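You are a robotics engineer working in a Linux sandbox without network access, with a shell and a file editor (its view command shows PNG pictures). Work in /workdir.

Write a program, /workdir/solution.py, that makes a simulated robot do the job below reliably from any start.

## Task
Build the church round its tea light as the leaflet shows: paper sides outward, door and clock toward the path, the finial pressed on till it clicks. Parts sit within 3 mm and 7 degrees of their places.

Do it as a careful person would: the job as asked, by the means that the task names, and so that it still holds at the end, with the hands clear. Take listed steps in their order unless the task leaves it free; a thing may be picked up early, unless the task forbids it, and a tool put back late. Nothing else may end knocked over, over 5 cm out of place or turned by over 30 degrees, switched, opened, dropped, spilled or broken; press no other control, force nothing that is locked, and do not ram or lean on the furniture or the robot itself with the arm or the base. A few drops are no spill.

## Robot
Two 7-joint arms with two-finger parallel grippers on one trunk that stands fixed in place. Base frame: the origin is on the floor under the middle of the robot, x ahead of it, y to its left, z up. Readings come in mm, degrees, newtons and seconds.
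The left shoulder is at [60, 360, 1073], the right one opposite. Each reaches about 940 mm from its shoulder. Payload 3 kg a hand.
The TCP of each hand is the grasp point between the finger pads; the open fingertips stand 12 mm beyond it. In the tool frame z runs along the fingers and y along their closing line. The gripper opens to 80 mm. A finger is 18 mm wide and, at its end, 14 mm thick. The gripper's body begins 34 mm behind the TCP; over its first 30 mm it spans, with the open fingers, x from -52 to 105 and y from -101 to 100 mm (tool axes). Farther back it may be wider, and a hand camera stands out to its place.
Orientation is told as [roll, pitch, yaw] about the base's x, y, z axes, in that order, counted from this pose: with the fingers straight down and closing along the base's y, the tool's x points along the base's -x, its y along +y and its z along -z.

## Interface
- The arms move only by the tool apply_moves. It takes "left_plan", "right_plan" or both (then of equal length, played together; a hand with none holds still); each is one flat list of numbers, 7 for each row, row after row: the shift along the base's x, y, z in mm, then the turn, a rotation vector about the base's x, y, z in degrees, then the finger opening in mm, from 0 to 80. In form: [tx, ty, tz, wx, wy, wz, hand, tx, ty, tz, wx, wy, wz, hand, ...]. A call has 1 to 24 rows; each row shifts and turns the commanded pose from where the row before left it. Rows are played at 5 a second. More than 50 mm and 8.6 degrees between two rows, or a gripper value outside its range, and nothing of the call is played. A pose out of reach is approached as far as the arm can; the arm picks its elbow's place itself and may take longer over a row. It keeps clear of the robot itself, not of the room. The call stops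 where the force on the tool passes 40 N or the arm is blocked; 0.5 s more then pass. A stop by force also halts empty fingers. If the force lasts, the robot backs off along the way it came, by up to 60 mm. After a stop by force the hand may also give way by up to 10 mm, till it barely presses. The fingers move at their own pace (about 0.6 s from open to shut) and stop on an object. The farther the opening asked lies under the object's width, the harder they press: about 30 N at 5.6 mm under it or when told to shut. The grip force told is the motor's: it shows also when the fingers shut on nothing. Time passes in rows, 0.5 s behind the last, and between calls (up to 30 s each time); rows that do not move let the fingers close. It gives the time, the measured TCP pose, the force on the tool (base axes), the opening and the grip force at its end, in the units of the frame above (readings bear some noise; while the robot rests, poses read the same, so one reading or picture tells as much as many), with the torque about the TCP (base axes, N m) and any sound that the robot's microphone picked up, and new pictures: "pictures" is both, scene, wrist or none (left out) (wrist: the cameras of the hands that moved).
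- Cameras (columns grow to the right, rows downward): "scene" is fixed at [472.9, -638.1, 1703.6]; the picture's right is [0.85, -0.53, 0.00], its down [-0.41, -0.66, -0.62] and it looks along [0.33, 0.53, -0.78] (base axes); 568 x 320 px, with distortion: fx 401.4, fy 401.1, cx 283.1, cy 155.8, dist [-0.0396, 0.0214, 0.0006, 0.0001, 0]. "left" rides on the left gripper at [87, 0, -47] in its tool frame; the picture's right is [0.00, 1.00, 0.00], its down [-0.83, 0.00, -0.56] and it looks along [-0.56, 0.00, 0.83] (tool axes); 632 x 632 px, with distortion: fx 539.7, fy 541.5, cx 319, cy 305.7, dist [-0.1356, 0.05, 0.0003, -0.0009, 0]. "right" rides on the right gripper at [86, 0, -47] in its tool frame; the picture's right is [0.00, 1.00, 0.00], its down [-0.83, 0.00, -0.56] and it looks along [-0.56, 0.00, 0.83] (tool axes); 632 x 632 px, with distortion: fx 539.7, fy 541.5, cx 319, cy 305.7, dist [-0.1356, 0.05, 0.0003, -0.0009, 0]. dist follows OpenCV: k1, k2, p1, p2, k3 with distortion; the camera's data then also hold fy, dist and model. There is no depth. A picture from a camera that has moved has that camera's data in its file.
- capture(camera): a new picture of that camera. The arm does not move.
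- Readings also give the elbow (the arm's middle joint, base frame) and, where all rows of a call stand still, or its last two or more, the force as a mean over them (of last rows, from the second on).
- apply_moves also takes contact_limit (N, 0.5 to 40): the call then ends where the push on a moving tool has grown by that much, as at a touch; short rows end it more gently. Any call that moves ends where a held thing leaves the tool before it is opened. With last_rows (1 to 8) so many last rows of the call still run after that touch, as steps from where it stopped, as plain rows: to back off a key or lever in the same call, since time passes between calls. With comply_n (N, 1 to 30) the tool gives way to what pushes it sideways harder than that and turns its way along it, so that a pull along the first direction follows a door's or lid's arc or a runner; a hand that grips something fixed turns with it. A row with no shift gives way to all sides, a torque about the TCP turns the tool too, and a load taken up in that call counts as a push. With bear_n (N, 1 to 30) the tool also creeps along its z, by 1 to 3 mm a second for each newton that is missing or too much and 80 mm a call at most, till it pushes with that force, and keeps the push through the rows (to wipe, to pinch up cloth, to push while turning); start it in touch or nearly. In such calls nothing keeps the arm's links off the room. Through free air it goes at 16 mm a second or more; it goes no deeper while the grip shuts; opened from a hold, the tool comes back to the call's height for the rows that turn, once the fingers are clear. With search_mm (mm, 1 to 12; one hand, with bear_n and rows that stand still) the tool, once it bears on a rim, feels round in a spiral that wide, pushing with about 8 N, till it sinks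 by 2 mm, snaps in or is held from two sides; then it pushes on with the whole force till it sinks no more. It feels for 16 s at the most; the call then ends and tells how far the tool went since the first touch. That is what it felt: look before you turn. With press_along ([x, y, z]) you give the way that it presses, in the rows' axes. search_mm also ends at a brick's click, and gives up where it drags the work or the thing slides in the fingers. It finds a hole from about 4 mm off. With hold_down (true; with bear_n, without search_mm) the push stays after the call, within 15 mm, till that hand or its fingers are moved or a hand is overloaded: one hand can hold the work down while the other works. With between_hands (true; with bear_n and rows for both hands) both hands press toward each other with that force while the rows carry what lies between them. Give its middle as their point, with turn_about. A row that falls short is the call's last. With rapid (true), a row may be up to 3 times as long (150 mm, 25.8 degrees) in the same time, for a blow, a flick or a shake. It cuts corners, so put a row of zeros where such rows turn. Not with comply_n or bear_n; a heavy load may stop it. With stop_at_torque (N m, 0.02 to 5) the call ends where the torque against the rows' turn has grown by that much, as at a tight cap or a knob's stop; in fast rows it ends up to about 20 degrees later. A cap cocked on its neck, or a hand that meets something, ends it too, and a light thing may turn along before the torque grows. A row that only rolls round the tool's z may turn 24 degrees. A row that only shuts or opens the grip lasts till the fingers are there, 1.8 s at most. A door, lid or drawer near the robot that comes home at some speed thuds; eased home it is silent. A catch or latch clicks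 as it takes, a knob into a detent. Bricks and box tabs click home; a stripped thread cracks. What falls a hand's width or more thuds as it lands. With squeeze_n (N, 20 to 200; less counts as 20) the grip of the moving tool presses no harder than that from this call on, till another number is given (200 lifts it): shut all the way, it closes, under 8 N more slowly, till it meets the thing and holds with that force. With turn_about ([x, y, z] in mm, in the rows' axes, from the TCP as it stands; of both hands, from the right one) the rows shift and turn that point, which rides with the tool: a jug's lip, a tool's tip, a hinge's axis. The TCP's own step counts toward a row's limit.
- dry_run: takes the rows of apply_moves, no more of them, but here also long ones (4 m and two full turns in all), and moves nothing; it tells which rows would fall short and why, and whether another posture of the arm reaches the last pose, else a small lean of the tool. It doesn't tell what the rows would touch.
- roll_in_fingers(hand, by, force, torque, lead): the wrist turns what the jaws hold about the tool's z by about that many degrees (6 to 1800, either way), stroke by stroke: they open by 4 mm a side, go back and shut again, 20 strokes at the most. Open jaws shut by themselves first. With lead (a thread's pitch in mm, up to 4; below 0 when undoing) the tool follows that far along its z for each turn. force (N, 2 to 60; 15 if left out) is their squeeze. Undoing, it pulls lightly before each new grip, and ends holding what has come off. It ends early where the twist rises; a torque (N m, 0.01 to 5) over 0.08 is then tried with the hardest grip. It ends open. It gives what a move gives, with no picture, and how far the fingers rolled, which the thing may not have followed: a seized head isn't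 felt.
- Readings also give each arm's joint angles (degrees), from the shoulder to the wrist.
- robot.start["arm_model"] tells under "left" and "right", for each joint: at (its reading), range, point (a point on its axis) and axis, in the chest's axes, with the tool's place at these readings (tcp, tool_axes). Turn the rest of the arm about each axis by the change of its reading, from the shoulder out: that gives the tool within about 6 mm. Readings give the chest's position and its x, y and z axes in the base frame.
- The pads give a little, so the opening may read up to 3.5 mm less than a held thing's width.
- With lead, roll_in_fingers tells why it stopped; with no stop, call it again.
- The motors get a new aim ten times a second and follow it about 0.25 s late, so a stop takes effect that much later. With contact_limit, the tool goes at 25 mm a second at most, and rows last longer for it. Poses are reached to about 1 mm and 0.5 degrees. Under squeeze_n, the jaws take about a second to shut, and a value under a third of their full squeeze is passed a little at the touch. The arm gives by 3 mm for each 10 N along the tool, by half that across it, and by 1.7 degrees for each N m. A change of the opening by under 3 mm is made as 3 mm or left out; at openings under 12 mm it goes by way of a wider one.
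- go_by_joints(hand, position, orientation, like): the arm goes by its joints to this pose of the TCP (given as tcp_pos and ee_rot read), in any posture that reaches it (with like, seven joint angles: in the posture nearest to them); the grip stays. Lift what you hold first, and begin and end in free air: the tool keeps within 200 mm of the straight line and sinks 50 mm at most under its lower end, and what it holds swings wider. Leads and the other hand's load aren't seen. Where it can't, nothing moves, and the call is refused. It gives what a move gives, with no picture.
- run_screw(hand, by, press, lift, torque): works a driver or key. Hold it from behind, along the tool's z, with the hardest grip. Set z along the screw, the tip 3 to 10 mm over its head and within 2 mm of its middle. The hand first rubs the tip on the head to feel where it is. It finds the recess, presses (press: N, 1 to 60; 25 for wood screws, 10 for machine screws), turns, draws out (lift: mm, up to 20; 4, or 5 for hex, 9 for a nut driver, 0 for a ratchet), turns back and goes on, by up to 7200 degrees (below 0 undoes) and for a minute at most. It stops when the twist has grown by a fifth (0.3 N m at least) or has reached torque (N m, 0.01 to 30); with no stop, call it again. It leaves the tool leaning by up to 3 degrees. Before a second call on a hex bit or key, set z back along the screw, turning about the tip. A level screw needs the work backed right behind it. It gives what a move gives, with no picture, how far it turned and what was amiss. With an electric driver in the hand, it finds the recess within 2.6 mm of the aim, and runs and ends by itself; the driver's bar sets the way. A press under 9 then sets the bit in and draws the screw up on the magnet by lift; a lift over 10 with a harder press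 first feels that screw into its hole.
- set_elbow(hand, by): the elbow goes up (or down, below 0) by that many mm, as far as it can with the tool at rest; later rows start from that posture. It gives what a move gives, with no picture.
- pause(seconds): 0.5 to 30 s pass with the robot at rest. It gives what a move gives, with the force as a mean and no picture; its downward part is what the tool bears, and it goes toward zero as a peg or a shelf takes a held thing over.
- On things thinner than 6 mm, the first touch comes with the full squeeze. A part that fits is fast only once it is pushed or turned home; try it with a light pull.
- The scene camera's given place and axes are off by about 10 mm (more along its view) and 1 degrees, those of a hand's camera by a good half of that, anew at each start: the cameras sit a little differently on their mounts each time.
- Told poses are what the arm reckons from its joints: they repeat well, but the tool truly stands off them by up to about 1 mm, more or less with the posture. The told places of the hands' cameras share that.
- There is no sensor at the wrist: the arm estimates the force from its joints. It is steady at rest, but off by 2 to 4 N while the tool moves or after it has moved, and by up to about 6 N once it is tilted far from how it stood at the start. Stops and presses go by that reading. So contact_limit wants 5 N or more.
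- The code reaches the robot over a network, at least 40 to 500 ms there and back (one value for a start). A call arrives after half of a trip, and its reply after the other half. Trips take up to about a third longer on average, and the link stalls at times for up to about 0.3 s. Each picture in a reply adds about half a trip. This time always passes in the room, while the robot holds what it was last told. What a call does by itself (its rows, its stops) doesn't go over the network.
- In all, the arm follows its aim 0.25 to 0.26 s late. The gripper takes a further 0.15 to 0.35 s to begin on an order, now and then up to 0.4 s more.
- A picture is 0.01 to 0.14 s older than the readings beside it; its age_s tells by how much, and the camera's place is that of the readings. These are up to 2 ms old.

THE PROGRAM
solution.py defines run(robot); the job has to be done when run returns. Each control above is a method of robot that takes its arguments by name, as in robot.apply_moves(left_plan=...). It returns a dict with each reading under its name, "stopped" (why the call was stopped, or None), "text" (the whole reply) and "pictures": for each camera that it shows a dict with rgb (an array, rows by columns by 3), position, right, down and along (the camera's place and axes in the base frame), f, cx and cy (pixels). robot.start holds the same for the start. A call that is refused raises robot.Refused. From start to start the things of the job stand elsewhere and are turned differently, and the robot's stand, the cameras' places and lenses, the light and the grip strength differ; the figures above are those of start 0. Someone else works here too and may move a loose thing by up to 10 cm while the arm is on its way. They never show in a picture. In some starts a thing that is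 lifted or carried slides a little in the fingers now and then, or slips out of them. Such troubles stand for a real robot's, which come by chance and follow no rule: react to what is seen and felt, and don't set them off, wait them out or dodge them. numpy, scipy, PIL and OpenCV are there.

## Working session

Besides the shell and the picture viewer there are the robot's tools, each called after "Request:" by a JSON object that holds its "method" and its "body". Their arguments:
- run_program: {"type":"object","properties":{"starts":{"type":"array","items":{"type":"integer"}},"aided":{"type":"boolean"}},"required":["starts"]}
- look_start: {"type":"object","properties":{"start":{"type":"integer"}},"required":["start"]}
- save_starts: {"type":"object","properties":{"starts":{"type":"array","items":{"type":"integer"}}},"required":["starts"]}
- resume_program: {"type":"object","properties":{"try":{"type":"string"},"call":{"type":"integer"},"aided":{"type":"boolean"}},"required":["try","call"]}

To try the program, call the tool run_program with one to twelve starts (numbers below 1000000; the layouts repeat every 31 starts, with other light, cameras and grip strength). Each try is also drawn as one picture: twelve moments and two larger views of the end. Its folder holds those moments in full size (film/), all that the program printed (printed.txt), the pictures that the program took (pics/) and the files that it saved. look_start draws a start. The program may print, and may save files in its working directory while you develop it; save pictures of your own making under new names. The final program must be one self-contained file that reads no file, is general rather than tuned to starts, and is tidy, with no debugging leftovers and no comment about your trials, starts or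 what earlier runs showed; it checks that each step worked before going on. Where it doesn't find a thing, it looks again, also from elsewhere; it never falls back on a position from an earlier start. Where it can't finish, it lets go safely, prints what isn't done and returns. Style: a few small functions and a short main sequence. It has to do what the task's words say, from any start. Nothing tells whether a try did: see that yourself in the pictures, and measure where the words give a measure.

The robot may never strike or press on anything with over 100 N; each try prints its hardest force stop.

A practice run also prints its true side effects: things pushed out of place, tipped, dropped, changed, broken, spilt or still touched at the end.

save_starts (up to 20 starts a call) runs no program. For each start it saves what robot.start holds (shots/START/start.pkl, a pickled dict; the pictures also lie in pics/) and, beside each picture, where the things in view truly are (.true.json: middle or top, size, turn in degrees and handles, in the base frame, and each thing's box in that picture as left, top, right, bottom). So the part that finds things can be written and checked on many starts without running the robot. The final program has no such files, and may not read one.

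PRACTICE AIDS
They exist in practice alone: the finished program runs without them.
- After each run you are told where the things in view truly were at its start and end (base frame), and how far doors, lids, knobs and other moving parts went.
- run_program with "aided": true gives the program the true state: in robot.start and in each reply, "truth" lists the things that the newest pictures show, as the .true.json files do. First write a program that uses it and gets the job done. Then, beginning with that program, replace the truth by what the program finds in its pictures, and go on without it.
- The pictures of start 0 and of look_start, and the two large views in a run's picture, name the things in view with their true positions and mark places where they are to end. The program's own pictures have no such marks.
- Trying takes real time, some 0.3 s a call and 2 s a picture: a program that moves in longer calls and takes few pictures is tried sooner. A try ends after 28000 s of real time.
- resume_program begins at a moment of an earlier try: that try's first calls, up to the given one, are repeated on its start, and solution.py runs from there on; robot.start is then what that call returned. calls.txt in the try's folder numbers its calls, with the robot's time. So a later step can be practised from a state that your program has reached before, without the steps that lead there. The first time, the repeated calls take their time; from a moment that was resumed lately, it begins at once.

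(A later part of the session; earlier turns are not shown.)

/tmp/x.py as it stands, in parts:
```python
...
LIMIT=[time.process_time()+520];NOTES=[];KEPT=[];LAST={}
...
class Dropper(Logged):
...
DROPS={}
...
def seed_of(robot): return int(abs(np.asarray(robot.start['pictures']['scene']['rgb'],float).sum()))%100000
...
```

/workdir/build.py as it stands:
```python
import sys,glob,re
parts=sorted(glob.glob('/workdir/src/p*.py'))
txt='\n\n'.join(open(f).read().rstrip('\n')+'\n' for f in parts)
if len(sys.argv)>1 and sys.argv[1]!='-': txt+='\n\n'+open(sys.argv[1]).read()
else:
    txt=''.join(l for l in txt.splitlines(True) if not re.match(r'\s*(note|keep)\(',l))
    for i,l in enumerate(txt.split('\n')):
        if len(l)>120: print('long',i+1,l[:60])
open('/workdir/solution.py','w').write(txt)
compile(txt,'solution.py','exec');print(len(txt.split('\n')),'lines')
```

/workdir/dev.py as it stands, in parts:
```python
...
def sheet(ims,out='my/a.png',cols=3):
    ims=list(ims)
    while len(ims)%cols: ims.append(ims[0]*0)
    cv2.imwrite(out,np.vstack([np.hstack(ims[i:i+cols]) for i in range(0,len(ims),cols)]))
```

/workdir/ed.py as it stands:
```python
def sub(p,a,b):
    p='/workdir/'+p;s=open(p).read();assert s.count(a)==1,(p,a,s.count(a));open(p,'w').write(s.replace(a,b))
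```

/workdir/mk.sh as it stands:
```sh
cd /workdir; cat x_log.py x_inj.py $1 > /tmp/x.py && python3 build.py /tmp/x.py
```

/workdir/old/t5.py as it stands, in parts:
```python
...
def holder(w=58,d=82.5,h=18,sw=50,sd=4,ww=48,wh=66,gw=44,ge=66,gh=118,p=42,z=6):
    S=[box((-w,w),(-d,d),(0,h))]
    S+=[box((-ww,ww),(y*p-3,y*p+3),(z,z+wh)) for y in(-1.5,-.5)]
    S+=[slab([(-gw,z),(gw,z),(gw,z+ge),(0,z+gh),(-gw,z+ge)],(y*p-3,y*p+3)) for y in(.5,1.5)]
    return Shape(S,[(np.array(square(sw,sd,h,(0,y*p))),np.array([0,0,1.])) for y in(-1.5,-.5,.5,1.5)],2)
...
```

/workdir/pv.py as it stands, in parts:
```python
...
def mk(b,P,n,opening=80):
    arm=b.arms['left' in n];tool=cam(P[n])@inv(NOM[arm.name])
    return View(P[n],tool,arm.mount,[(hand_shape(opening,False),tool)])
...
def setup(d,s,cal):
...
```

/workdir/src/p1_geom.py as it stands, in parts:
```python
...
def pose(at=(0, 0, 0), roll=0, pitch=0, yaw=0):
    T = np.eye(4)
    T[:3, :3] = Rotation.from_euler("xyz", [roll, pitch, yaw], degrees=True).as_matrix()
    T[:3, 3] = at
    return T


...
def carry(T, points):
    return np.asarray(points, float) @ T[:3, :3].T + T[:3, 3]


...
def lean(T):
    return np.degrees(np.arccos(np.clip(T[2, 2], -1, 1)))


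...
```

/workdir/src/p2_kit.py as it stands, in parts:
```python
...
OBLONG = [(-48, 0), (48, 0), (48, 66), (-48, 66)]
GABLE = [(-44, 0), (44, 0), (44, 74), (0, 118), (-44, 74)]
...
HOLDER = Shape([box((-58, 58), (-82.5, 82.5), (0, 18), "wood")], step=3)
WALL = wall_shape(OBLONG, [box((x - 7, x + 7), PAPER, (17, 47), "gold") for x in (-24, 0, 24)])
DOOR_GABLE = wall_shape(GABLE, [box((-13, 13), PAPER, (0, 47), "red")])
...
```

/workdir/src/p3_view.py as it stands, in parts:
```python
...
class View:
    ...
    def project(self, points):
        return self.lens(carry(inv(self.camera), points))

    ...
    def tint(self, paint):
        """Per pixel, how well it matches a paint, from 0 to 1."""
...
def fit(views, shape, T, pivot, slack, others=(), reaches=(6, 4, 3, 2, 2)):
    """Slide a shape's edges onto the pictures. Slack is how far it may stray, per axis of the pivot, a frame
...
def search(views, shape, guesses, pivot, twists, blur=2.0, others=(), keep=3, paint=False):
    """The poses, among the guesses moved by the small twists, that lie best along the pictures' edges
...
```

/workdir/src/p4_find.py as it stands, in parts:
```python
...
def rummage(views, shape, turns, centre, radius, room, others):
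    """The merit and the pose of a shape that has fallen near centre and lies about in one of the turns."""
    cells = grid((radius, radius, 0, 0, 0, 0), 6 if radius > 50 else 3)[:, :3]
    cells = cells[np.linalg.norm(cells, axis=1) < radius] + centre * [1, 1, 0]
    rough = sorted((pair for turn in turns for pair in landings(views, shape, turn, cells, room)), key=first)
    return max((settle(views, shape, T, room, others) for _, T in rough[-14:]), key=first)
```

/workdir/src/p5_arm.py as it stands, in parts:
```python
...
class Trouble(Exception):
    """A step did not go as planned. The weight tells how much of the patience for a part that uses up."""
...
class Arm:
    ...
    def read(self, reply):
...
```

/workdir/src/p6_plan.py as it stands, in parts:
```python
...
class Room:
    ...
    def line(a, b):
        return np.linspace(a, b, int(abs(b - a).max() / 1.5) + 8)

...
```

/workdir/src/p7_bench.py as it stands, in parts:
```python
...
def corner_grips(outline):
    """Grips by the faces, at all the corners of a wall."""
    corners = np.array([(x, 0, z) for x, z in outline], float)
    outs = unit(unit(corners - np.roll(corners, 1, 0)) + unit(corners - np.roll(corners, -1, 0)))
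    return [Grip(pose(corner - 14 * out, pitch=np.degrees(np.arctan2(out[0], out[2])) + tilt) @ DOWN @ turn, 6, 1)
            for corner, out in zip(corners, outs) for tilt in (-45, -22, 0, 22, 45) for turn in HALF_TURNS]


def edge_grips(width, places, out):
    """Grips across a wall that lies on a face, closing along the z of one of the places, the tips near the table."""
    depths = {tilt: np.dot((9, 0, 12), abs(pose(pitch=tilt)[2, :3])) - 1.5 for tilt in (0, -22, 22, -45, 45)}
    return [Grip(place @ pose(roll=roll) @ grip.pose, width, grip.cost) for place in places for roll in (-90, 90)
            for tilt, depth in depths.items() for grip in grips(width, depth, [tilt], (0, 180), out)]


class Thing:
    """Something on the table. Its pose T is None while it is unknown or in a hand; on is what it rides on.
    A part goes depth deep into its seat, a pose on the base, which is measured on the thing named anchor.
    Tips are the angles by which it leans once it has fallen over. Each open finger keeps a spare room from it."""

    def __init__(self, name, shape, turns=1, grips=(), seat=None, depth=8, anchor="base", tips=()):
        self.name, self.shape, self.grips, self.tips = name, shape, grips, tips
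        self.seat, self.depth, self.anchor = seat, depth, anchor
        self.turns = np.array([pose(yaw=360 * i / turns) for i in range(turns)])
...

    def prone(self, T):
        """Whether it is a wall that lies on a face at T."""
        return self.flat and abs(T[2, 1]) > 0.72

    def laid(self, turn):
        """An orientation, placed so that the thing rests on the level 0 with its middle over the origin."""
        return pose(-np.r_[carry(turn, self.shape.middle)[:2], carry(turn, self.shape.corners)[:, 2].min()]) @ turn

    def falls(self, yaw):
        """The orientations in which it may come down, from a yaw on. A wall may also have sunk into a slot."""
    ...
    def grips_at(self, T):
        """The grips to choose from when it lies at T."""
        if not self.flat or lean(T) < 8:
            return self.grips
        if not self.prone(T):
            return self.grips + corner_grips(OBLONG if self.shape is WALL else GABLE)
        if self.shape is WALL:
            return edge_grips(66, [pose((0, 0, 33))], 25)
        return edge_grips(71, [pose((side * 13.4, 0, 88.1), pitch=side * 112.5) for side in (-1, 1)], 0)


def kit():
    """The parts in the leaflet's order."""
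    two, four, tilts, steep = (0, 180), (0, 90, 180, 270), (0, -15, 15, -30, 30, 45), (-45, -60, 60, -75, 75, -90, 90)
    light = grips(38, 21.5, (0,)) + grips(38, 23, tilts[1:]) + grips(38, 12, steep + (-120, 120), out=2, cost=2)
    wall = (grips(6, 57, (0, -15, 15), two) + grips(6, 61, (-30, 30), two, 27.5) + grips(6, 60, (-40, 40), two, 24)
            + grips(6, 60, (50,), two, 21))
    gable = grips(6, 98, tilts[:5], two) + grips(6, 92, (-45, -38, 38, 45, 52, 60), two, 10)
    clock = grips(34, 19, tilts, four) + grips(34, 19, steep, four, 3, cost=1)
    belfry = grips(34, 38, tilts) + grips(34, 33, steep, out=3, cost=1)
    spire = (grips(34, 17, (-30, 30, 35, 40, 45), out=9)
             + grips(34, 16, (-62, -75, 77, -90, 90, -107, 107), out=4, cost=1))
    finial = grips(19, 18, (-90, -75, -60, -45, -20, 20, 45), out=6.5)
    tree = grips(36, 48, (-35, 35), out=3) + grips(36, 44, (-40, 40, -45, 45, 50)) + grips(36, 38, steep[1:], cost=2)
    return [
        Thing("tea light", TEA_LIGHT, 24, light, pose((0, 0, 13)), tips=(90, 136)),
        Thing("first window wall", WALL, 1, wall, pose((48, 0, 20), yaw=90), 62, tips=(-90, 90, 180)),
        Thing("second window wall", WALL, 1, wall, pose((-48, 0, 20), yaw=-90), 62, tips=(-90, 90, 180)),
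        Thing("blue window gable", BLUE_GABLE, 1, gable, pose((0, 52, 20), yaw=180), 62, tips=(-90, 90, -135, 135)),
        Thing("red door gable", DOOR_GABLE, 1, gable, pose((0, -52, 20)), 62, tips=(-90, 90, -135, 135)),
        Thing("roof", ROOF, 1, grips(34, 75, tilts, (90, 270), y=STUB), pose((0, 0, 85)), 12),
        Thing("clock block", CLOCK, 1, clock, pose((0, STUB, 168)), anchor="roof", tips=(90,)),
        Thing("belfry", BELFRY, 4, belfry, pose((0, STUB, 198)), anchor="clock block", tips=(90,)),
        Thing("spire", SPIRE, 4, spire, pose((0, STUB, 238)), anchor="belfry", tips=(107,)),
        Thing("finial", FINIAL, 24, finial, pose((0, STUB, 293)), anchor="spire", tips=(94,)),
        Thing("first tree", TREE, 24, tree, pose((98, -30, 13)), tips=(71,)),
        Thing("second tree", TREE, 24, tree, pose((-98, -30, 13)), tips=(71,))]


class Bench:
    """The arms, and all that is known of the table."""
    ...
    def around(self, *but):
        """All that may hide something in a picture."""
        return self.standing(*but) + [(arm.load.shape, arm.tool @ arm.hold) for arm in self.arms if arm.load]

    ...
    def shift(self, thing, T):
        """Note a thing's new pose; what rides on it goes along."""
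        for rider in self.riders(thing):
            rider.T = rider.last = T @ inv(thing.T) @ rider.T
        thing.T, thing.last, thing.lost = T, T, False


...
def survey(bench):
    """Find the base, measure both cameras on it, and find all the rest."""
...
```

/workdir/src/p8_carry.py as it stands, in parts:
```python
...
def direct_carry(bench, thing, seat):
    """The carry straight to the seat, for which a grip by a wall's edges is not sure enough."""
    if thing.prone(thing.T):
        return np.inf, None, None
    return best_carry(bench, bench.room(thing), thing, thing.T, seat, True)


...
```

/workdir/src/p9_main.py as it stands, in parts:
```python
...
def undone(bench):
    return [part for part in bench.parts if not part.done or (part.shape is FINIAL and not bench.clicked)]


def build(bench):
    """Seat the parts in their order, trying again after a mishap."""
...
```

View /workdir/my/a.png

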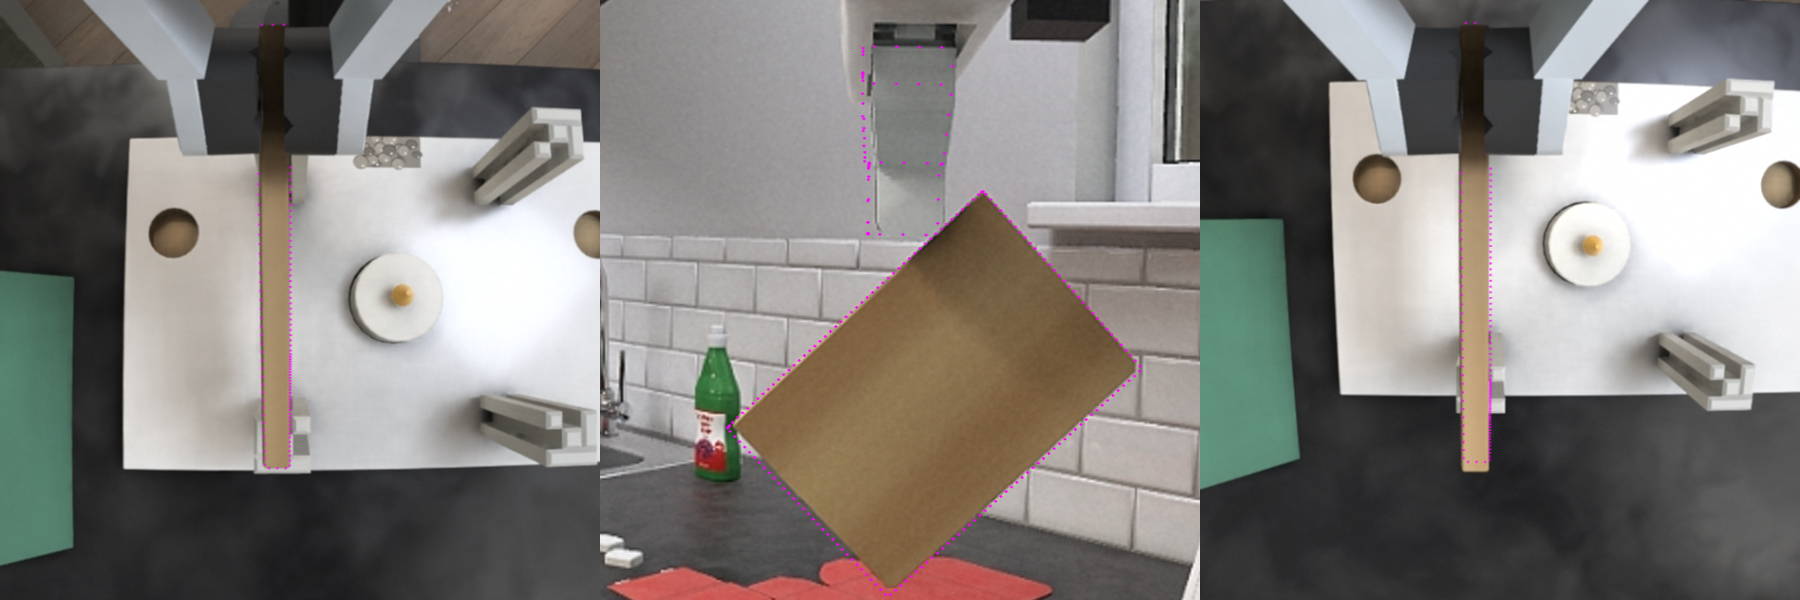

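```bash
cd /workdir && cat > t11.py <<'EOF'
from pv import *
b,P=setup('035_start217',217,dict(left=['028','033','039','042'],right=['053','055','059','063']))
w=b.parts[1];w.T=None;b.shift(b.parts[0],b.base.T@b.parts[0].seat);b.holder.T=pose((655,206,910),yaw=-115)
views=[mk(b,P,n+'_right') for n in('242','246','251')];close=[mk(b,P,n+'_right') for n in('256','261')]
room,others=b.room(w),b.around(w);turns=w.falls(-115);print(len(turns))
t=time.time();m,T=rummage(views,WALL,turns,np.array([652,-80,910.]),140,room,others);print(m,T[:3,3],lean(T),time.time()-t)
t=time.time();m,T=rummage(views[:2]+close,WALL,turns,carry(T,WALL.middle),22,room,others);print(m,T[:3,3],T[:3,2],T[:3,1],time.time()-t)
if T[1,1]<0: T=T@pose(yaw=180)
ims=[]
for v in views[:2]+close[1:]:
    T2=fit([v],WALL,T,pose(WALL.middle),(3,.5,3,1,1,1),others)[0]
    X,Z=np.meshgrid(np.arange(-52,52,.2),np.arange(72,-6,-.2))
    px=v.project(carry(T2,np.c_[X.ravel(),-3+0*X.ravel(),Z.ravel()])).reshape(*X.shape,2).astype(np.float32)
    im=cv2.remap(v.rgb[:,:,::-1],px,None,cv2.INTER_CUBIC);g=cv2.remap(v.tint('gold'),px,None,cv2.INTER_LINEAR)
    k=(abs(X)<35)&(Z>8)&(Z<58);print((g*Z)[k].sum()/g[k].sum())
    for z in(0,33,66): cv2.line(im,(0,int((72-z)*5)),(20,int((72-z)*5)),(255,0,255))
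    ims.append(im)
sheet(ims)
pickle.dump(T,open('/tmp/T217.pkl','wb'))
EOF
python3 t11.py
```

```text
left True [0.9, 0.9, 0.93, 0.88] [-3.83  4.15 -2.87  0.01 -0.48 -0.07] [651.47 -31.58 909.78]
right True [0.74, 0.76, 0.73, 0.78] [  2.03  -4.14 -15.39   0.07   0.29  -0.7 ] [652.95 -30.36 907.23]
744
0.8213738833348735 [615.01 -81.15 975.95] 90.00036524180705 47.75108528137207
0.9178716847977565 [614.99 -81.17 976.05] [ 1.    0.04 -0.  ] [-0.04  1.   -0.  ] 16.227022886276245
33.27252049207782
33.042842169373884
33.1133366043228
```

View /workdir/my/a.png

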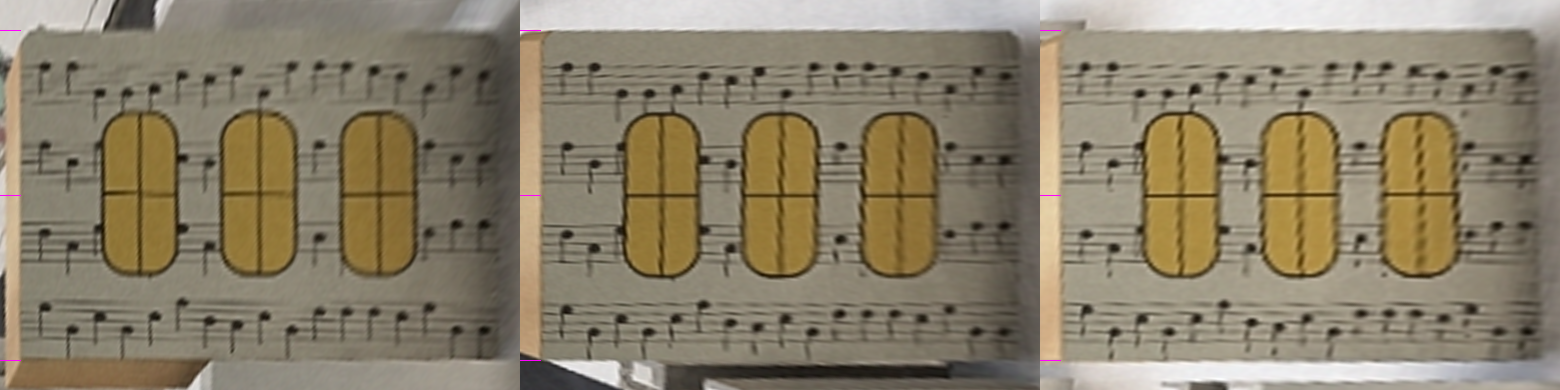

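```bash
cd /workdir && python3 - <<'EOF'
from ed import sub
p='src/p7_bench.py'
s=open('/workdir/'+p).read().replace("tips=(-90, 90, 180)","tips=(-90, 90)").replace('PAPER, (17, 47), "gold"','PAPER, (18, 48), "gold"');open('/workdir/'+p,'w').write(s)
sub('src/p2_kit.py','PAPER, (17, 47), "gold"','PAPER, (18, 48), "gold"')
EOF
cat > x_wd.py <<'EOF'
def run(robot):
    rng=np.random.default_rng(seed_of(robot));t0=time.process_time();LIMIT[0]=t0+600;bench=Bench(Dropper(robot))
    try:
        survey(bench);parts=bench.parts
        for k in rng.choice(4,2,replace=False): DROPS[parts[1+k].name]=[rng.uniform(50,400)]
        for p in parts[5:]: p.done=True
        bench.clicked=True
        plain=globals()['rummage'];count=[0]
        def limited(*a):
            count[0]+=1
            if count[0]>7: count[0]=0;raise Trouble('harness gives up',weight=10)
            return plain(*a)
        globals()['rummage']=limited
        while undone(bench) and any(DROPS.values()):
            part=undone(bench)[0];later=[p for p in parts[:5] if not p.done and p is not part];count[0]=0
            for p in later: p.done=p.shape is not part.shape or True
            try: build(bench)
            except Trouble as e:
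                print('Not done',e);part.done=True
                if any(a.load for a in bench.arms): break
                for p in bench.things: p.lost=False
            DROPS.pop(part.name,0)
            for p in later: p.done=False
    except Exception: print('CRASH',traceback.format_exc()[-500:])
    print('cpu',round(time.process_time()-t0))
    pickle.dump(KEPT,open('kept.pkl','wb'))
EOF
sed -i 's/p.done=p.shape is not part.shape or True/p.done=True/' x_wd.py; sh mk.sh x_wd.py
```

```text
2008 lines
```

Request:
{"method": "run_program", "body": {"starts": [1,2,4,5,6,7], "aided": true}}

```text
start 1: the program ran to its end; ended at 1031 s after 470 calls; force stops 0; side effects: church side l on the floor; picture: runs/038_start1/film.png
truly, at the start (base frame, mm): church base middle [652.0, -32.0, 951.0], turned -90.0 degrees; battery tea light middle [574.0, -212.0, 928.0], turned -55.0 degrees; window wall middle [595.0, 201.0, 949.0], turned -105.0 degrees; window wall middle [636.0, 190.0, 949.0], turned -105.0 degrees; red door gable middle [676.0, 180.0, 975.0], turned -105.0 degrees; blue window gable middle [717.0, 169.0, 975.0], turned -105.0 degrees; church roof middle [705.0, -244.0, 955.0], turned -90.0 degrees; clock block middle [603.0, -293.0, 929.0], turned -56.0 degrees; belfry middle [848.0, -353.0, 934.0], turned 95.0 degrees; spire middle [662.0, -385.0, 941.0], turned -133.0 degrees; snowy tree middle [689.0, 370.0, 957.0], turned 101.0 degrees; snowy tree middle [847.0, 113.0, 957.0], turned -171.0 degrees; finial middle [776.0, -449.0, 919.0], turned 138.0 degrees; wall holder middle [656.0, 185.0, 919.0], turned -105.0 degrees; house ornament middle [551.0, 354.0, 919.0], turned -40.0 degrees; glitter tin middle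 [620.0, 422.0, 919.0], turned -45.0 degrees
truly, at the end (base frame, mm): church base middle [652.0, -32.0, 951.0], turned -90.0 degrees; battery tea light middle [652.0, -31.0, 941.0], turned -175.0 degrees; window wall middle [143.0, -207.0, 3.0], turned -18.0 degrees; window wall middle [652.0, 16.0, 963.0], turned 180.0 degrees; red door gable middle [600.0, -32.0, 989.0], turned -90.0 degrees; blue window gable middle [704.0, -32.0, 989.0], turned 90.0 degrees; church roof middle [705.0, -244.0, 955.0], turned -90.0 degrees; clock block middle [603.0, -293.0, 929.0], turned -56.0 degrees; belfry middle [848.0, -353.0, 934.0], turned 95.0 degrees; spire middle [662.0, -385.0, 941.0], turned -133.0 degrees; snowy tree middle [689.0, 370.0, 957.0], turned 101.0 degrees; snowy tree middle [847.0, 113.0, 957.0], turned -171.0 degrees; finial middle [776.0, -449.0, 919.0], turned 138.0 degrees; wall holder middle [656.0, 185.0, 919.0], turned -105.0 degrees; house ornament middle [551.0, 354.0, 919.0], turned -40.0 degrees; leaflet middle [1021.0, -94.0, 1043.0], turned -92.0 degrees
truly, parts that move: red mailer right inner wall turns from 90 (shut) to 0 (open) degrees: 0 at the start, 0 to 0 on the way, 0 at the end; red mailer front wall turns from 90 (shut) to 0 (open) degrees: 0 at the start, 0 to 0 on the way, 0 at the end; red mailer right outer wall turns from 90 (shut) to 0 (open) degrees: -0 at the start, -0 to -0 on the way, -0 at the end; red mailer right wall top turns from 90 (shut) to 0 (open) degrees: 0 at the start, 0 to 0 on the way, 0 at the end; red mailer right front ear turns from 90 (shut) to 0 (open) degrees: -0 at the start, -0 to -0 on the way, -0 at the end

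start 2: the program ran to its end; ended at 802 s after 340 calls; force stops 0; side effects: none; picture: runs/038_start2/film.png
truly, at the start (base frame, mm): church base middle [652.0, -32.0, 951.0], turned -90.0 degrees; battery tea light middle [707.0, -375.0, 928.0], turned 99.0 degrees; window wall middle [593.0, 178.0, 949.0], turned -93.0 degrees; window wall middle [635.0, 175.0, 949.0], turned -93.0 degrees; red door gable middle [677.0, 173.0, 975.0], turned -93.0 degrees; blue window gable middle [719.0, 171.0, 975.0], turned -93.0 degrees; church roof middle [748.0, -209.0, 955.0], turned -71.0 degrees; clock block middle [559.0, -210.0, 929.0], turned -61.0 degrees; belfry middle [575.0, -284.0, 934.0], turned 117.0 degrees; spire middle [660.0, -319.0, 941.0], turned 104.0 degrees; snowy tree middle [796.0, 113.0, 957.0], turned -48.0 degrees; snowy tree middle [754.0, 278.0, 957.0], turned -147.0 degrees; finial middle [817.0, -359.0, 919.0], turned -12.0 degrees; wall holder middle [656.0, 174.0, 919.0], turned -93.0 degrees; house ornament middle [551.0, 354.0, 919.0], turned -40.0 degrees
truly, at the end (base frame, mm): church base middle [652.0, -32.0, 951.0], turned -90.0 degrees; battery tea light middle [652.0, -32.0, 941.0], turned -95.0 degrees; window wall middle [652.0, 16.0, 963.0], turned 180.0 degrees; window wall middle [652.0, -80.0, 963.0], turned 0.0 degrees; red door gable middle [677.0, 173.0, 975.0], turned -93.0 degrees; blue window gable middle [702.0, 69.0, 954.0], turned 179.0 degrees; church roof middle [748.0, -209.0, 955.0], turned -71.0 degrees; clock block middle [559.0, -210.0, 929.0], turned -61.0 degrees; belfry middle [575.0, -284.0, 934.0], turned 117.0 degrees; spire middle [660.0, -319.0, 941.0], turned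 104.0 degrees; snowy tree middle [796.0, 113.0, 957.0], turned -48.0 degrees; snowy tree middle [754.0, 278.0, 957.0], turned -147.0 degrees; finial middle [817.0, -359.0, 919.0], turned -12.0 degrees; wall holder middle [656.0, 174.0, 919.0], turned -93.0 degrees; house ornament middle [551.0, 354.0, 919.0], turned -40.0 degrees; glitter tin middle [620.0, 422.0, 919.0], turned -45.0 degrees
truly, parts that move: red mailer front wall turns from 90 (shut) to 0 (open) degrees: 0 at the start, 0 to 0 on the way, 0 at the end; red mailer back wall turns from 90 (shut) to 0 (open) degrees: -0 at the start, -0 to -0 on the way, -0 at the end; red mailer right back ear turns from 90 (shut) to 0 (open) degrees: 0 at the start, 0 to 0 on the way, 0 at the end; red mailer right front ear turns from 90 (shut) to 0 (open) degrees: -0 at the start, -0 to -0 on the way, -0 at the end; red mailer right inner wall turns from 90 (shut) to 0 (open) degrees: 0 at the start, 0 to 0 on the way, 0 at the end; red mailer right lid wing turns from 90 (shut) to 0 (open) degrees: 0 at the start, 0 to 0 on the way, 0 at the end

start 4: the program ran to its end; ended at 866 s after 332 calls; force stops 0; side effects: none; picture: runs/038_start4/film.png
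truly, at the start (base frame, mm): church base middle [652.0, -32.0, 951.0], turned -90.0 degrees; battery tea light middle [582.0, -202.0, 928.0], turned -49.0 degrees; window wall middle [643.0, 187.0, 949.0], turned -108.0 degrees; window wall middle [683.0, 174.0, 949.0], turned -108.0 degrees; red door gable middle [723.0, 162.0, 975.0], turned -108.0 degrees; blue window gable middle [763.0, 149.0, 975.0], turned -108.0 degrees; church roof middle [718.0, -230.0, 955.0], turned -99.0 degrees; clock block middle [588.0, -302.0, 929.0], turned -80.0 degrees; belfry middle [662.0, -355.0, 934.0], turned -83.0 degrees; spire middle [880.0, -378.0, 941.0], turned -8.0 degrees; snowy tree middle [667.0, 355.0, 957.0], turned -79.0 degrees; snowy tree middle [891.0, 266.0, 957.0], turned -152.0 degrees; finial middle [726.0, -422.0, 919.0], turned 10.0 degrees; wall holder middle [703.0, 168.0, 919.0], turned -108.0 degrees; house ornament middle [551.0, 354.0, 919.0], turned -40.0 degrees
truly, at the end (base frame, mm): church base middle [652.0, -32.0, 951.0], turned -90.0 degrees; battery tea light middle [652.0, -31.0, 941.0], turned -169.0 degrees; window wall middle [652.0, -79.0, 963.0], turned 0.0 degrees; window wall middle [651.0, 17.0, 963.0], turned -180.0 degrees; blue window gable middle [704.0, -31.0, 989.0], turned 90.0 degrees; church roof middle [718.0, -230.0, 955.0], turned -99.0 degrees; clock block middle [588.0, -302.0, 929.0], turned -80.0 degrees; belfry middle [662.0, -355.0, 934.0], turned -83.0 degrees; spire middle [880.0, -378.0, 941.0], turned -8.0 degrees; snowy tree middle [667.0, 355.0, 957.0], turned -79.0 degrees; snowy tree middle [891.0, 266.0, 957.0], turned -152.0 degrees; finial middle [726.0, -422.0, 919.0], turned 10.0 degrees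; wall holder middle [703.0, 168.0, 919.0], turned -108.0 degrees; leaflet middle [992.0, -34.0, 1043.0], turned -88.0 degrees; house ornament middle [551.0, 354.0, 919.0], turned -40.0 degrees
truly, parts that move: red mailer right inner wall turns from 90 (shut) to 0 (open) degrees: 0 at the start, 0 to 0 on the way, 0 at the end; red mailer front wall turns from 90 (shut) to 0 (open) degrees: 0 at the start, 0 to 0 on the way, 0 at the end

start 5: the program ran to its end; ended at 1010 s after 373 calls; force stops 0; side effects: church front on the floor; picture: runs/038_start5/film.png
truly, at the start (base frame, mm): church base middle [652.0, -32.0, 951.0], turned -90.0 degrees; battery tea light middle [561.0, -189.0, 928.0], turned 66.0 degrees; window wall middle [592.0, 180.0, 949.0], turned -83.0 degrees; window wall middle [633.0, 185.0, 949.0], turned -83.0 degrees; red door gable middle [675.0, 190.0, 975.0], turned -83.0 degrees; blue window gable middle [717.0, 195.0, 975.0], turned -83.0 degrees; church roof middle [780.0, -270.0, 955.0], turned 27.0 degrees; clock block middle [611.0, -252.0, 929.0], turned -55.0 degrees; belfry middle [663.0, -340.0, 934.0], turned 85.0 degrees; spire middle [870.0, -414.0, 941.0], turned 7.0 degrees; snowy tree middle [835.0, 270.0, 957.0], turned -42.0 degrees; snowy tree middle [754.0, 313.0, 957.0], turned 164.0 degrees; finial middle [728.0, -411.0, 919.0], turned 50.0 degrees; wall holder middle [654.0, 187.0, 919.0], turned -83.0 degrees; house ornament middle [552.0, 354.0, 919.0], turned -40.0 degrees
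truly, at the end (base frame, mm): church base middle [652.0, -32.0, 951.0], turned -90.0 degrees; battery tea light middle [652.0, -32.0, 941.0], turned -57.0 degrees; window wall middle [652.0, -80.0, 963.0], turned 0.0 degrees; window wall middle [652.0, 16.0, 963.0], turned -180.0 degrees; blue window gable middle [861.0, 21.0, 949.0], turned -164.0 degrees; church roof middle [780.0, -270.0, 955.0], turned 27.0 degrees; clock block middle [611.0, -252.0, 929.0], turned -55.0 degrees; belfry middle [663.0, -340.0, 934.0], turned 85.0 degrees; spire middle [870.0, -414.0, 941.0], turned 7.0 degrees; snowy tree middle [835.0, 270.0, 957.0], turned -42.0 degrees; snowy tree middle [754.0, 313.0, 957.0], turned 164.0 degrees; finial middle [728.0, -411.0, 919.0], turned 50.0 degrees; red mailer front wall middle [325.0, 558.0, 911.0], turned to 0.0 degrees (shut 90.0, open 0.0); red mailer right front ear middle [410.0, 475.0, 911.0], turned to -0.0 degrees (shut 90.0, open 0.0); red mailer middle [387.0, 620.0, 911.0], turned -45.0 degrees; red mailer right outer wall middle [480.0, 526.0, 911.0], turned to -0.0 degrees (shut 90.0, open 0.0)
truly, parts that move: red mailer right front ear turns from 90 (shut) to 0 (open) degrees: -0 at the start, -0 to -0 on the way, -0 at the end; red mailer right inner wall turns from 90 (shut) to 0 (open) degrees: 0 at the start, 0 to 0 on the way, 0 at the end; red mailer front wall turns from 90 (shut) to 0 (open) degrees: 0 at the start, 0 to 0 on the way, 0 at the end; red mailer right wall top turns from 90 (shut) to 0 (open) degrees: 0 at the start, 0 to 0 on the way, 0 at the end; red mailer right outer wall turns from 90 (shut) to 0 (open) degrees: -0 at the start, -0 to -0 on the way, -0 at the end

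start 6: the program ran to its end; ended at 819 s after 364 calls; force stops 0; side effects: church side l on the floor; picture: runs/038_start6/film.png
truly, at the start (base frame, mm): church base middle [652.0, -32.0, 951.0], turned -90.0 degrees; battery tea light middle [900.0, -295.0, 928.0], turned -150.0 degrees; window wall middle [646.0, 192.0, 949.0], turned -97.0 degrees; window wall middle [687.0, 187.0, 949.0], turned -97.0 degrees; red door gable middle [729.0, 181.0, 975.0], turned -97.0 degrees; blue window gable middle [771.0, 176.0, 975.0], turned -97.0 degrees; church roof middle [716.0, -270.0, 955.0], turned -126.0 degrees; clock block middle [587.0, -275.0, 929.0], turned -82.0 degrees; belfry middle [578.0, -357.0, 934.0], turned -90.0 degrees; spire middle [651.0, -376.0, 941.0], turned -78.0 degrees; snowy tree middle [854.0, 234.0, 957.0], turned -166.0 degrees; snowy tree middle [788.0, 297.0, 957.0], turned 53.0 degrees; finial middle [801.0, -427.0, 919.0], turned 68.0 degrees; red mailer middle [387.0, 620.0, 911.0], turned -45.0 degrees; red mailer right outer wall middle [480.0, 526.0, 911.0], turned to -0.0 degrees (shut 90.0, open 0.0); red mailer right front ear middle [410.0, 475.0, 911.0], turned to -0.0 degrees (shut 90.0, open 0.0)
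truly, at the end (base frame, mm): church base middle [652.0, -32.0, 951.0], turned -90.0 degrees; battery tea light middle [652.0, -32.0, 941.0], turned 29.0 degrees; window wall middle [475.0, 51.0, 33.0], turned 154.0 degrees; window wall middle [652.0, -80.0, 963.0], turned 0.0 degrees; red door gable middle [600.0, -31.0, 989.0], turned -90.0 degrees; blue window gable middle [704.0, -32.0, 989.0], turned 90.0 degrees; church roof middle [716.0, -270.0, 955.0], turned -126.0 degrees; clock block middle [587.0, -275.0, 929.0], turned -82.0 degrees; belfry middle [578.0, -357.0, 934.0], turned -90.0 degrees; spire middle [651.0, -376.0, 941.0], turned -78.0 degrees; snowy tree middle [854.0, 234.0, 957.0], turned -166.0 degrees; snowy tree middle [788.0, 297.0, 957.0], turned 53.0 degrees; finial middle [801.0, -427.0, 919.0], turned 68.0 degrees; wall holder middle [708.0, 184.0, 919.0], turned -97.0 degrees; house ornament middle [552.0, 354.0, 919.0], turned -40.0 degrees; leaflet middle [1018.0, 1.0, 1043.0], turned -93.0 degrees
truly, parts that move: red mailer right outer wall turns from 90 (shut) to 0 (open) degrees: -0 at the start, -0 to -0 on the way, -0 at the end; red mailer right front ear turns from 90 (shut) to 0 (open) degrees: -0 at the start, -0 to -0 on the way, -0 at the end; red mailer front wall turns from 90 (shut) to 0 (open) degrees: 0 at the start, 0 to 0 on the way, 0 at the end; red mailer right inner wall turns from 90 (shut) to 0 (open) degrees: 0 at the start, 0 to 0 on the way, 0 at the end; red mailer right wall top turns from 90 (shut) to 0 (open) degrees: 0 at the start, 0 to 0 on the way, 0 at the end

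start 7: the program ran to its end; ended at 893 s after 342 calls; force stops 0; side effects: none; picture: runs/038_start7/film.png
truly, at the start (base frame, mm): church base middle [652.0, -32.0, 951.0], turned -90.0 degrees; battery tea light middle [587.0, -204.0, 928.0], turned -45.0 degrees; window wall middle [618.0, 196.0, 949.0], turned -75.0 degrees; window wall middle [659.0, 207.0, 949.0], turned -75.0 degrees; red door gable middle [699.0, 218.0, 975.0], turned -75.0 degrees; blue window gable middle [740.0, 229.0, 975.0], turned -75.0 degrees; church roof middle [705.0, -244.0, 955.0], turned -90.0 degrees; clock block middle [584.0, -307.0, 929.0], turned 31.0 degrees; belfry middle [874.0, -322.0, 934.0], turned 111.0 degrees; spire middle [673.0, -394.0, 941.0], turned -67.0 degrees; snowy tree middle [868.0, 304.0, 957.0], turned 39.0 degrees; snowy tree middle [790.0, 379.0, 957.0], turned 80.0 degrees; finial middle [752.0, -452.0, 919.0], turned -148.0 degrees; wall holder middle [679.0, 212.0, 919.0], turned -75.0 degrees; house ornament middle [552.0, 354.0, 919.0], turned -40.0 degrees; glitter tin middle [620.0, 422.0, 919.0], turned -45.0 degrees
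truly, at the end (base frame, mm): church base middle [652.0, -32.0, 951.0], turned -90.0 degrees; battery tea light middle [653.0, -32.0, 941.0], turned -149.0 degrees; window wall middle [593.0, 188.0, 928.0], turned -75.0 degrees; red door gable middle [699.0, 218.0, 975.0], turned -75.0 degrees; blue window gable middle [812.0, 34.0, 913.0], turned 62.0 degrees; church roof middle [705.0, -244.0, 955.0], turned -90.0 degrees; clock block middle [584.0, -307.0, 929.0], turned 31.0 degrees; belfry middle [874.0, -322.0, 934.0], turned 111.0 degrees; spire middle [673.0, -394.0, 941.0], turned -67.0 degrees; snowy tree middle [868.0, 304.0, 957.0], turned 39.0 degrees; snowy tree middle [790.0, 379.0, 957.0], turned 80.0 degrees; finial middle [752.0, -452.0, 919.0], turned -148.0 degrees; leaflet middle [976.0, -45.0, 1043.0], turned -83.0 degrees; wall holder middle [679.0, 212.0, 919.0], turned -75.0 degrees; house ornament middle [552.0, 354.0, 919.0], turned -40.0 degrees
truly, parts that move: red mailer front wall turns from 90 (shut) to 0 (open) degrees: 0 at the start, 0 to 0 on the way, 0 at the end; red mailer right front ear turns from 90 (shut) to 0 (open) degrees: -0 at the start, -0 to -0 on the way, -0 at the end; red mailer right outer wall turns from 90 (shut) to 0 (open) degrees: -0 at the start, -0 to -0 on the way, -0 at the end; red mailer right wall top turns from 90 (shut) to 0 (open) degrees: 0 at the start, 0 to 0 on the way, 0 at the end; red mailer right inner wall turns from 90 (shut) to 0 (open) degrees: 0 at the start, 0 to 0 on the way, 0 at the end
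```

```bash
cd /workdir; for d in runs/038*; do echo $d; grep -E "WILL|INJECT" $d/log.txt | tr -s ' \n' ' '; echo; done; python3 sm.py 038
```

```text
runs/038_start1
 WILL DROP first window wall 251 INJECT at [626.7, 154.4, 1162.4] WILL DROP red door gable 75 INJECT at [675.5, 179.8, 1108.1] 
runs/038_start2
 WILL DROP first window wall 150 INJECT at [636.7, 203.6, 1146.4] WILL DROP blue window gable 258 INJECT at [691.4, 97.3, 1179.5] 
runs/038_start4
 WILL DROP first window wall 62 INJECT at [650.9, 213.3, 1042.8] WILL DROP blue window gable 157 INJECT at [712.6, 163.8, 1162.8] 
runs/038_start5
 WILL DROP blue window gable 288 INJECT at [714.9, 85.6, 1171.8] WILL DROP red door gable 397 INJECT at [599.0, -31.2, 1194.3] 
runs/038_start6
 WILL DROP second window wall 269 INJECT at [634.5, 63.7, 1156.8] WILL DROP red door gable 148 INJECT at [728.8, 181.2, 1182.2] 
runs/038_start7
 WILL DROP second window wall 145 INJECT at [625.2, 167.7, 1145.7] WILL DROP blue window gable 371 INJECT at [690.8, 100.8, 1182.9] 
038_start1:
  first wall@101l30|!119 slip|r.74|c26:.6 t55 [599 204 931]|r.55|c28:.47 t63 [735 167 925]|r.6|c30:.66 t90 [599 209 933]|r.48|!221 harness gives up|Not done first wall: harness gives up
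  second wall@221r30|!230 the wall holder is not where it was >239r30|!248 the fingers met something|r.94|c35:.94 t8 [634 193 916] >282l45 via >323l30
  red door gable@402l0|!412 slip|r.96|c49:.98 t0 [677 186 916] >438l0 cpu408
038_start2:
  |seek 0.58 [] first wall|seek 0.52 [] second wall|seek 0.54 [] red door gable|seek 0.48 [] blue gable
  first wall@88l30|!105 slip|r.94|c23:.95 t0 [635 176 916] >133l30
  blue gable@207l0|!225 slip|M blue gable [702 69 954] t46@232|r.88|c34:.89 t46 [704 111 912]|!252 it is out of reach|r.56|c36:.58 t90 [595 191 931]|r.29|r.1|r.41|!340 harness gives up|Not done blue gable: harness gives up cpu438
038_start4:
  first wall@94l30|!109 slip|r.96|c25:.99 t0 [641 186 915] >136l30
  blue gable@218l0|!232 slip|M blue gable [787 306 954] t90@240|r.62|c38:.63 t90 [667 118 931]|r.43|r.95|c41:.96 t90 [767 250 953] >297l52 cpu328
038_start5:
  tea light@48l0|!66 slip|M battery tea light [652 -32 941] t0@73
  blue gable@144l30|!159 slip|REACH 161|M blue gable [861 21 949] t90@166|r.86|c29:.88 t90 [844 77 948]|!185 it is out of reach|r.66|c31:.77 t90 [845 77 948]|r.04|r.48|r.49|!274 harness gives up|Not done blue gable: harness gives up
  red door gable@274l0|!287 slip|M red door gable [-262 -1244 3] t90@293|r.42|r.5|r.73|c43:.65 t90 [678 132 930]|r.38|CRASH ply_moves(**{f"{self.name}_plan": plan}, **options))|File "solution.py", line 1961, in apply_moves|File "solution.py", line 1908, in call|if time.process_time()>LIMIT[0]: raise RuntimeError('cpu limit')|RuntimeError: cpu limit cpu624
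038_start6:
  second wall@126r30|!145 slip|r.61|c27:.59 t90 [710 174 930]|r.4|r.64|c30:.64 t90 [712 173 930]|r.47|r.68|!255 harness gives up|Not done second wall: harness gives up
  red door gable@295l0|!306 slip|r.99|c39:.99 t0 [728 177 916] >332l0 cpu373
038_start7:
  |seek 0.52 [] second wall|seek 0.49 [] red door gable|seek 0.55 [] blue gable
  second wall@153l30|!168 slip|r.93|c27:.94 t63 [564 180 912]|!191 it is out of reach|r.96|c29:.93 t63 [564 180 912]|!218 it is out of reach|r.95|c31:.95 t63 [564 180 912]|!245 it is out of reach|Not done second wall: it is out of reach
  blue gable@245l30|!260 slip|M blue gable [812 34 913] t90@267|r.97|c34:.96 t90 [760 63 912]|!288 it is out of reach|r.88|c36:.92 t90 [760 62 913]|!315 it is out of reach|r.89|c38:.92 t90 [760 62 912]|!342 it is out of reach|Not done blue gable: it is out of reach cpu513
```

```bash
cd /workdir && python3 - <<'EOF'
import glob,re
for f in sorted(glob.glob('runs/*/log.txt')):
    L=open(f).read().split('\n');d=f[:-8]
    try: M={l.split()[0]:l for l in open(d+'/moves.txt') if l[0]!=' '}
    except: continue
    for i,l in enumerate(L):
        if l.startswith('plan'): p=l.split();t0=p[-5]
        if l.startswith('TROUBLE') and 'slipped' in l and not any('INJECT' in x for x in L[i-4:i]):
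            n=re.search(r'\d+',l).group();m=M[n];a=M[str(int(n)-1)]
            print(d[5:],l[8:].split(n)[0],'call',int(n)-int(t0),'dt',round(float(m.split()[3])-float(M[t0].split()[3])),m.split()[1],re.search(r'\[.*?\]',a).group(),re.search(r'\[.*?\]',m).group())
EOF
```

```text
025_start107 blue window gable  call 13 dt 24 apply [714.6, 178.2, 1013.7] [714.0, 178.2, 1068.3]
025_start107 belfry  call 11 dt 20 apply [879.6, -308.6, 948.1] [879.5, -309.0, 995.8]
025_start107 belfry  call 15 dt 31 go_by [813.9, -320.2, 1103.6] [801.5, -295.2, 1107.4]
025_start116 roof  call 15 dt 25 apply [680.0, -244.0, 985.3] [680.0, -244.1, 1028.1]
030_start8 red door gable  call 13 dt 24 apply [829.7, 208.2, 1078.8] [830.7, 207.3, 1119.5]
031_start205 first window wall  call 12 dt 24 apply [455.9, -336.3, 977.1] [455.9, -336.0, 1040.7]
031_start205 clock block  call 13 dt 28 go_by [286.6, -824.8, 1063.8] [285.8, -824.8, 1113.5]
034_start10 red door gable  call 12 dt 23 apply [752.2, 206.2, 1014.1] [752.0, 206.8, 1071.6]
038_start5 tea light  call 18 dt 60 go_by [626.7, -86.0, 1118.2] [650.5, -34.8, 1118.6]
```

```bash
cd /workdir && cp bak/src_037/p8_carry.py src/p8_carry.py && python3 - <<'EOF'
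from ed import sub
import re
p='src/p7_bench.py';s=open('/workdir/'+p).read()
a=s.index('def edge_grips');b=s.index('class Thing');s=s[:a]+s[b:]
a=s.index('    def prone(');b=s.index('    def laid(');s=s[:a]+s[b:]
a=s.index('        if not self.flat or lean(T) < 8:');b=s.index('\n\ndef kit')
s=s[:a]+'''        return self.grips + (corner_grips(OBLONG if self.shape is WALL else GABLE) if self.flat and lean(T) > 8 else [])
'''+s[b:]
open('/workdir/'+p,'w').write(s)
sub('src/p8_carry.py','''    """The carry straight to the seat, for which a grip by a wall's edges is not sure enough."""
    if thing.flat and thing.grips_at(thing.T)[0].width > 6:
        return np.inf, None, None
''','')
EOF
diff -r bak/src_033 src | grep -v '^[<>] *note' | head -150; python3 build.py x_log.py; rm -rf runs/032* runs/00* runs/037*
```

```text
diff -r bak/src_033/p2_kit.py src/p2_kit.py
49c49
< WALL = wall_shape(OBLONG, [box((x - 7, x + 7), PAPER, (17, 47), "gold") for x in (-24, 0, 24)])
---
> WALL = wall_shape(OBLONG, [box((x - 7, x + 7), PAPER, (18, 48), "gold") for x in (-24, 0, 24)])
diff -r bak/src_033/p3_view.py src/p3_view.py
104c104
<             self.tints[paint] = match
---
>             self.tints = dict([*self.tints.items()][-2:] + [(paint, match)])
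114c114
<             self.grains[blur] = tensor * max(1, blur / 1.5)
---
>             self.grains = {blur: tensor * max(1, blur / 1.5)}
180,183c180,184
<     def sample(view, image, points, T):
<         shifts = np.tensordot(twists, pixel_slopes(view, points, T @ pivot), 1)
<         where = np.rint(view.project(points) + shifts).astype(int).clip(0, view.size - 1)
<         return image[where[..., 1], where[..., 0]]
---
>     def sample(view, image, points, weights, T):
>         pixels, slopes = view.project(carry(T, points)), pixel_slopes(view, carry(T, points), T @ pivot)
>         places = (np.float32(pixels + np.tensordot(batch, slopes, 1)) for batch in batches)
>         values = (cv2.remap(image, where, None, cv2.INTER_NEAREST, borderMode=cv2.BORDER_REPLICATE) for where in places)
>         return np.concatenate([np.tensordot(value, weights, weights.ndim) for value in values])
186c187
<     dots = dots[::len(dots) // 60 + 1]
---
>     dots, batches = dots[::len(dots) // 60 + 1], np.array_split(twists, len(twists) // 1000 + 1)
192,194c193,195
<             grain, (x, y) = sample(view, view.grain(blur), carry(T, shape.points[index[some]]), T), normals[some].T
<             total += grain[..., 0] @ (x * x - y * y) + grain[..., 1] @ (2 * x * y)
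<             count += len(some)
---
>             (x, y), count = normals[some].T, count + len(some)
>             if len(some):
>                 total += sample(view, view.grain(blur), shape.points[index[some]], np.c_[x * x - y * y, 2 * x * y], T)
196c197
<                 total += len(some) * sample(view, view.tint(shape.paint), carry(T, dots), T).mean(1)
---
>                 total += sample(view, view.tint(shape.paint), dots, np.full(len(dots), len(some) / len(dots)), T)
diff -r bak/src_033/p7_bench.py src/p7_bench.py
22,28d21
< def edge_grips(width, places, out):
<     """Grips across a wall that lies on a face, closing along the z of one of the places, the tips near the table."""
<     depths = {tilt: np.dot((9, 0, 12), abs(pose(pitch=tilt)[2, :3])) - 2 for tilt in (0, -22, 22, -45, 45)}
<     return [Grip(place @ pose(roll=roll) @ grip.pose, width, grip.cost) for place in places for roll in (-90, 90)
<             for tilt, depth in depths.items() for grip in grips(width, depth, [tilt], (0, 180), out)]
< 
< 
64,70c57
<         if not self.flat or lean(T) < 8:
<             return self.grips
<         if abs(T[2, 1]) < 0.72:
<             return self.grips + corner_grips(OBLONG if self.shape is WALL else GABLE)
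<         if self.shape is WALL:
<             return edge_grips(66, [pose((0, 0, 33))], 25)
<         return edge_grips(71, [pose((side * 13.4, 0, 88.1), pitch=side * 112.5) for side in (-1, 1)], 0)
---
>         return self.grips + (corner_grips(OBLONG if self.shape is WALL else GABLE) if self.flat and lean(T) > 8 else [])
88,89c75,76
<         Thing("first window wall", WALL, 1, wall, pose((48, 0, 20), yaw=90), 62, tips=(-90, 90, 180)),
<         Thing("second window wall", WALL, 1, wall, pose((-48, 0, 20), yaw=-90), 62, tips=(-90, 90, 180)),
---
>         Thing("first window wall", WALL, 1, wall, pose((48, 0, 20), yaw=90), 62, tips=(-90, 90)),
>         Thing("second window wall", WALL, 1, wall, pose((-48, 0, 20), yaw=-90), 62, tips=(-90, 90)),
diff -r bak/src_033/p8_carry.py src/p8_carry.py
52,54d51
<     """The carry straight to the seat, for which a grip by a wall's edges is not sure enough."""
<     if thing.flat and thing.grips_at(thing.T)[0].width > 6:
<         return np.inf, None, None
112,113c109,110
< def fit_hold(arm, view, wide):
<     """The hold that best explains a picture of the load, and the share of its edges that was found."""
---
> def fit_hold(arm, view, span):
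>     """The hold within span of the known one that best explains a picture, and the share of edges that was found."""
116,117c113,114
<     if wide:
<         guesses = [arm.tool @ twist(step) @ arm.hold for step in grid((8, 0, 8, 0, 40, 0), (8, 1, 8, 1, 10, 1))]
---
>     if span:
>         guesses = [arm.tool @ twist(step) @ arm.hold for step in grid((span, 0, span, 0, 40, 0), (8, 1, 8, 1, 10, 1))]
126c123,124
<     if arm.load.shape is TREE:
---
>     thing, edge_on = arm.load, arm.opening < 10
>     if thing.shape is TREE:
128,132c126,131
<     hold, share = fit_hold(arm, view, False)
<     if share < 0.62:
<         hold, share = max((hold, share + 0.1), fit_hold(arm, view, True), key=lambda pair: pair[1])
<     off, edge_on = max(gap(inv(hold), inv(arm.hold))), arm.opening < 10
<     if share < 0.45 or off > (5 if edge_on else 7):
---
>     hold, share = fit_hold(arm, view, 0)
>     if share < 0.62 and not edge_on:
>         hold, share = max((hold, share + 0.1), fit_hold(arm, view, 8), key=lambda pair: pair[1])
>     off = max(gap(inv(hold), inv(arm.hold)))
>     if share < (0.72 * 0.85 ** thing.misses if edge_on else 0.45) or off > (5 if edge_on else 7):
>         thing.misses += edge_on
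139c138,139
<     """Measure how the load sits in the fingers; a wall or a tree is shown to the other hand's camera."""
---
>     """Measure how the load sits in the fingers; a wall or a tree is shown to the other hand's camera.
>     Gives whether the hold is still a sure one."""
149c149
<     hold, share = fit_hold(arm, view, True)
---
>     hold, share = fit_hold(arm, view, 24 if arm.load.flat else 16 if arm.load.shape is TREE else 8)
151c151,152
<     if share > 0.4 and max(gap(inv(hold), inv(arm.hold))) > 1.5:
---
>     seen, slide = share > (0.55 if arm.load.flat else 0.4), gap(inv(hold), inv(arm.hold))
>     if seen and max(slide) > 1.5:
152a154
>     return seen and slide[0] < 10
227c229
<         if short < min(6, depth - 4.5):
---
>         if short < min(5 + depth / 10, depth - 4.5):
diff -r bak/src_033/p9_main.py src/p9_main.py
33,34c33,34
<         measure_hold(bench, loaded[0])
<         put(bench, loaded[0], plan_put(bench, loaded[0], loaded[0].load is part and mishaps % 2 == 1))
---
>         sure = measure_hold(bench, loaded[0])
>         put(bench, loaded[0], plan_put(bench, loaded[0], sure and loaded[0].load is part and mishaps % 2 == 1))
1918 lines
```

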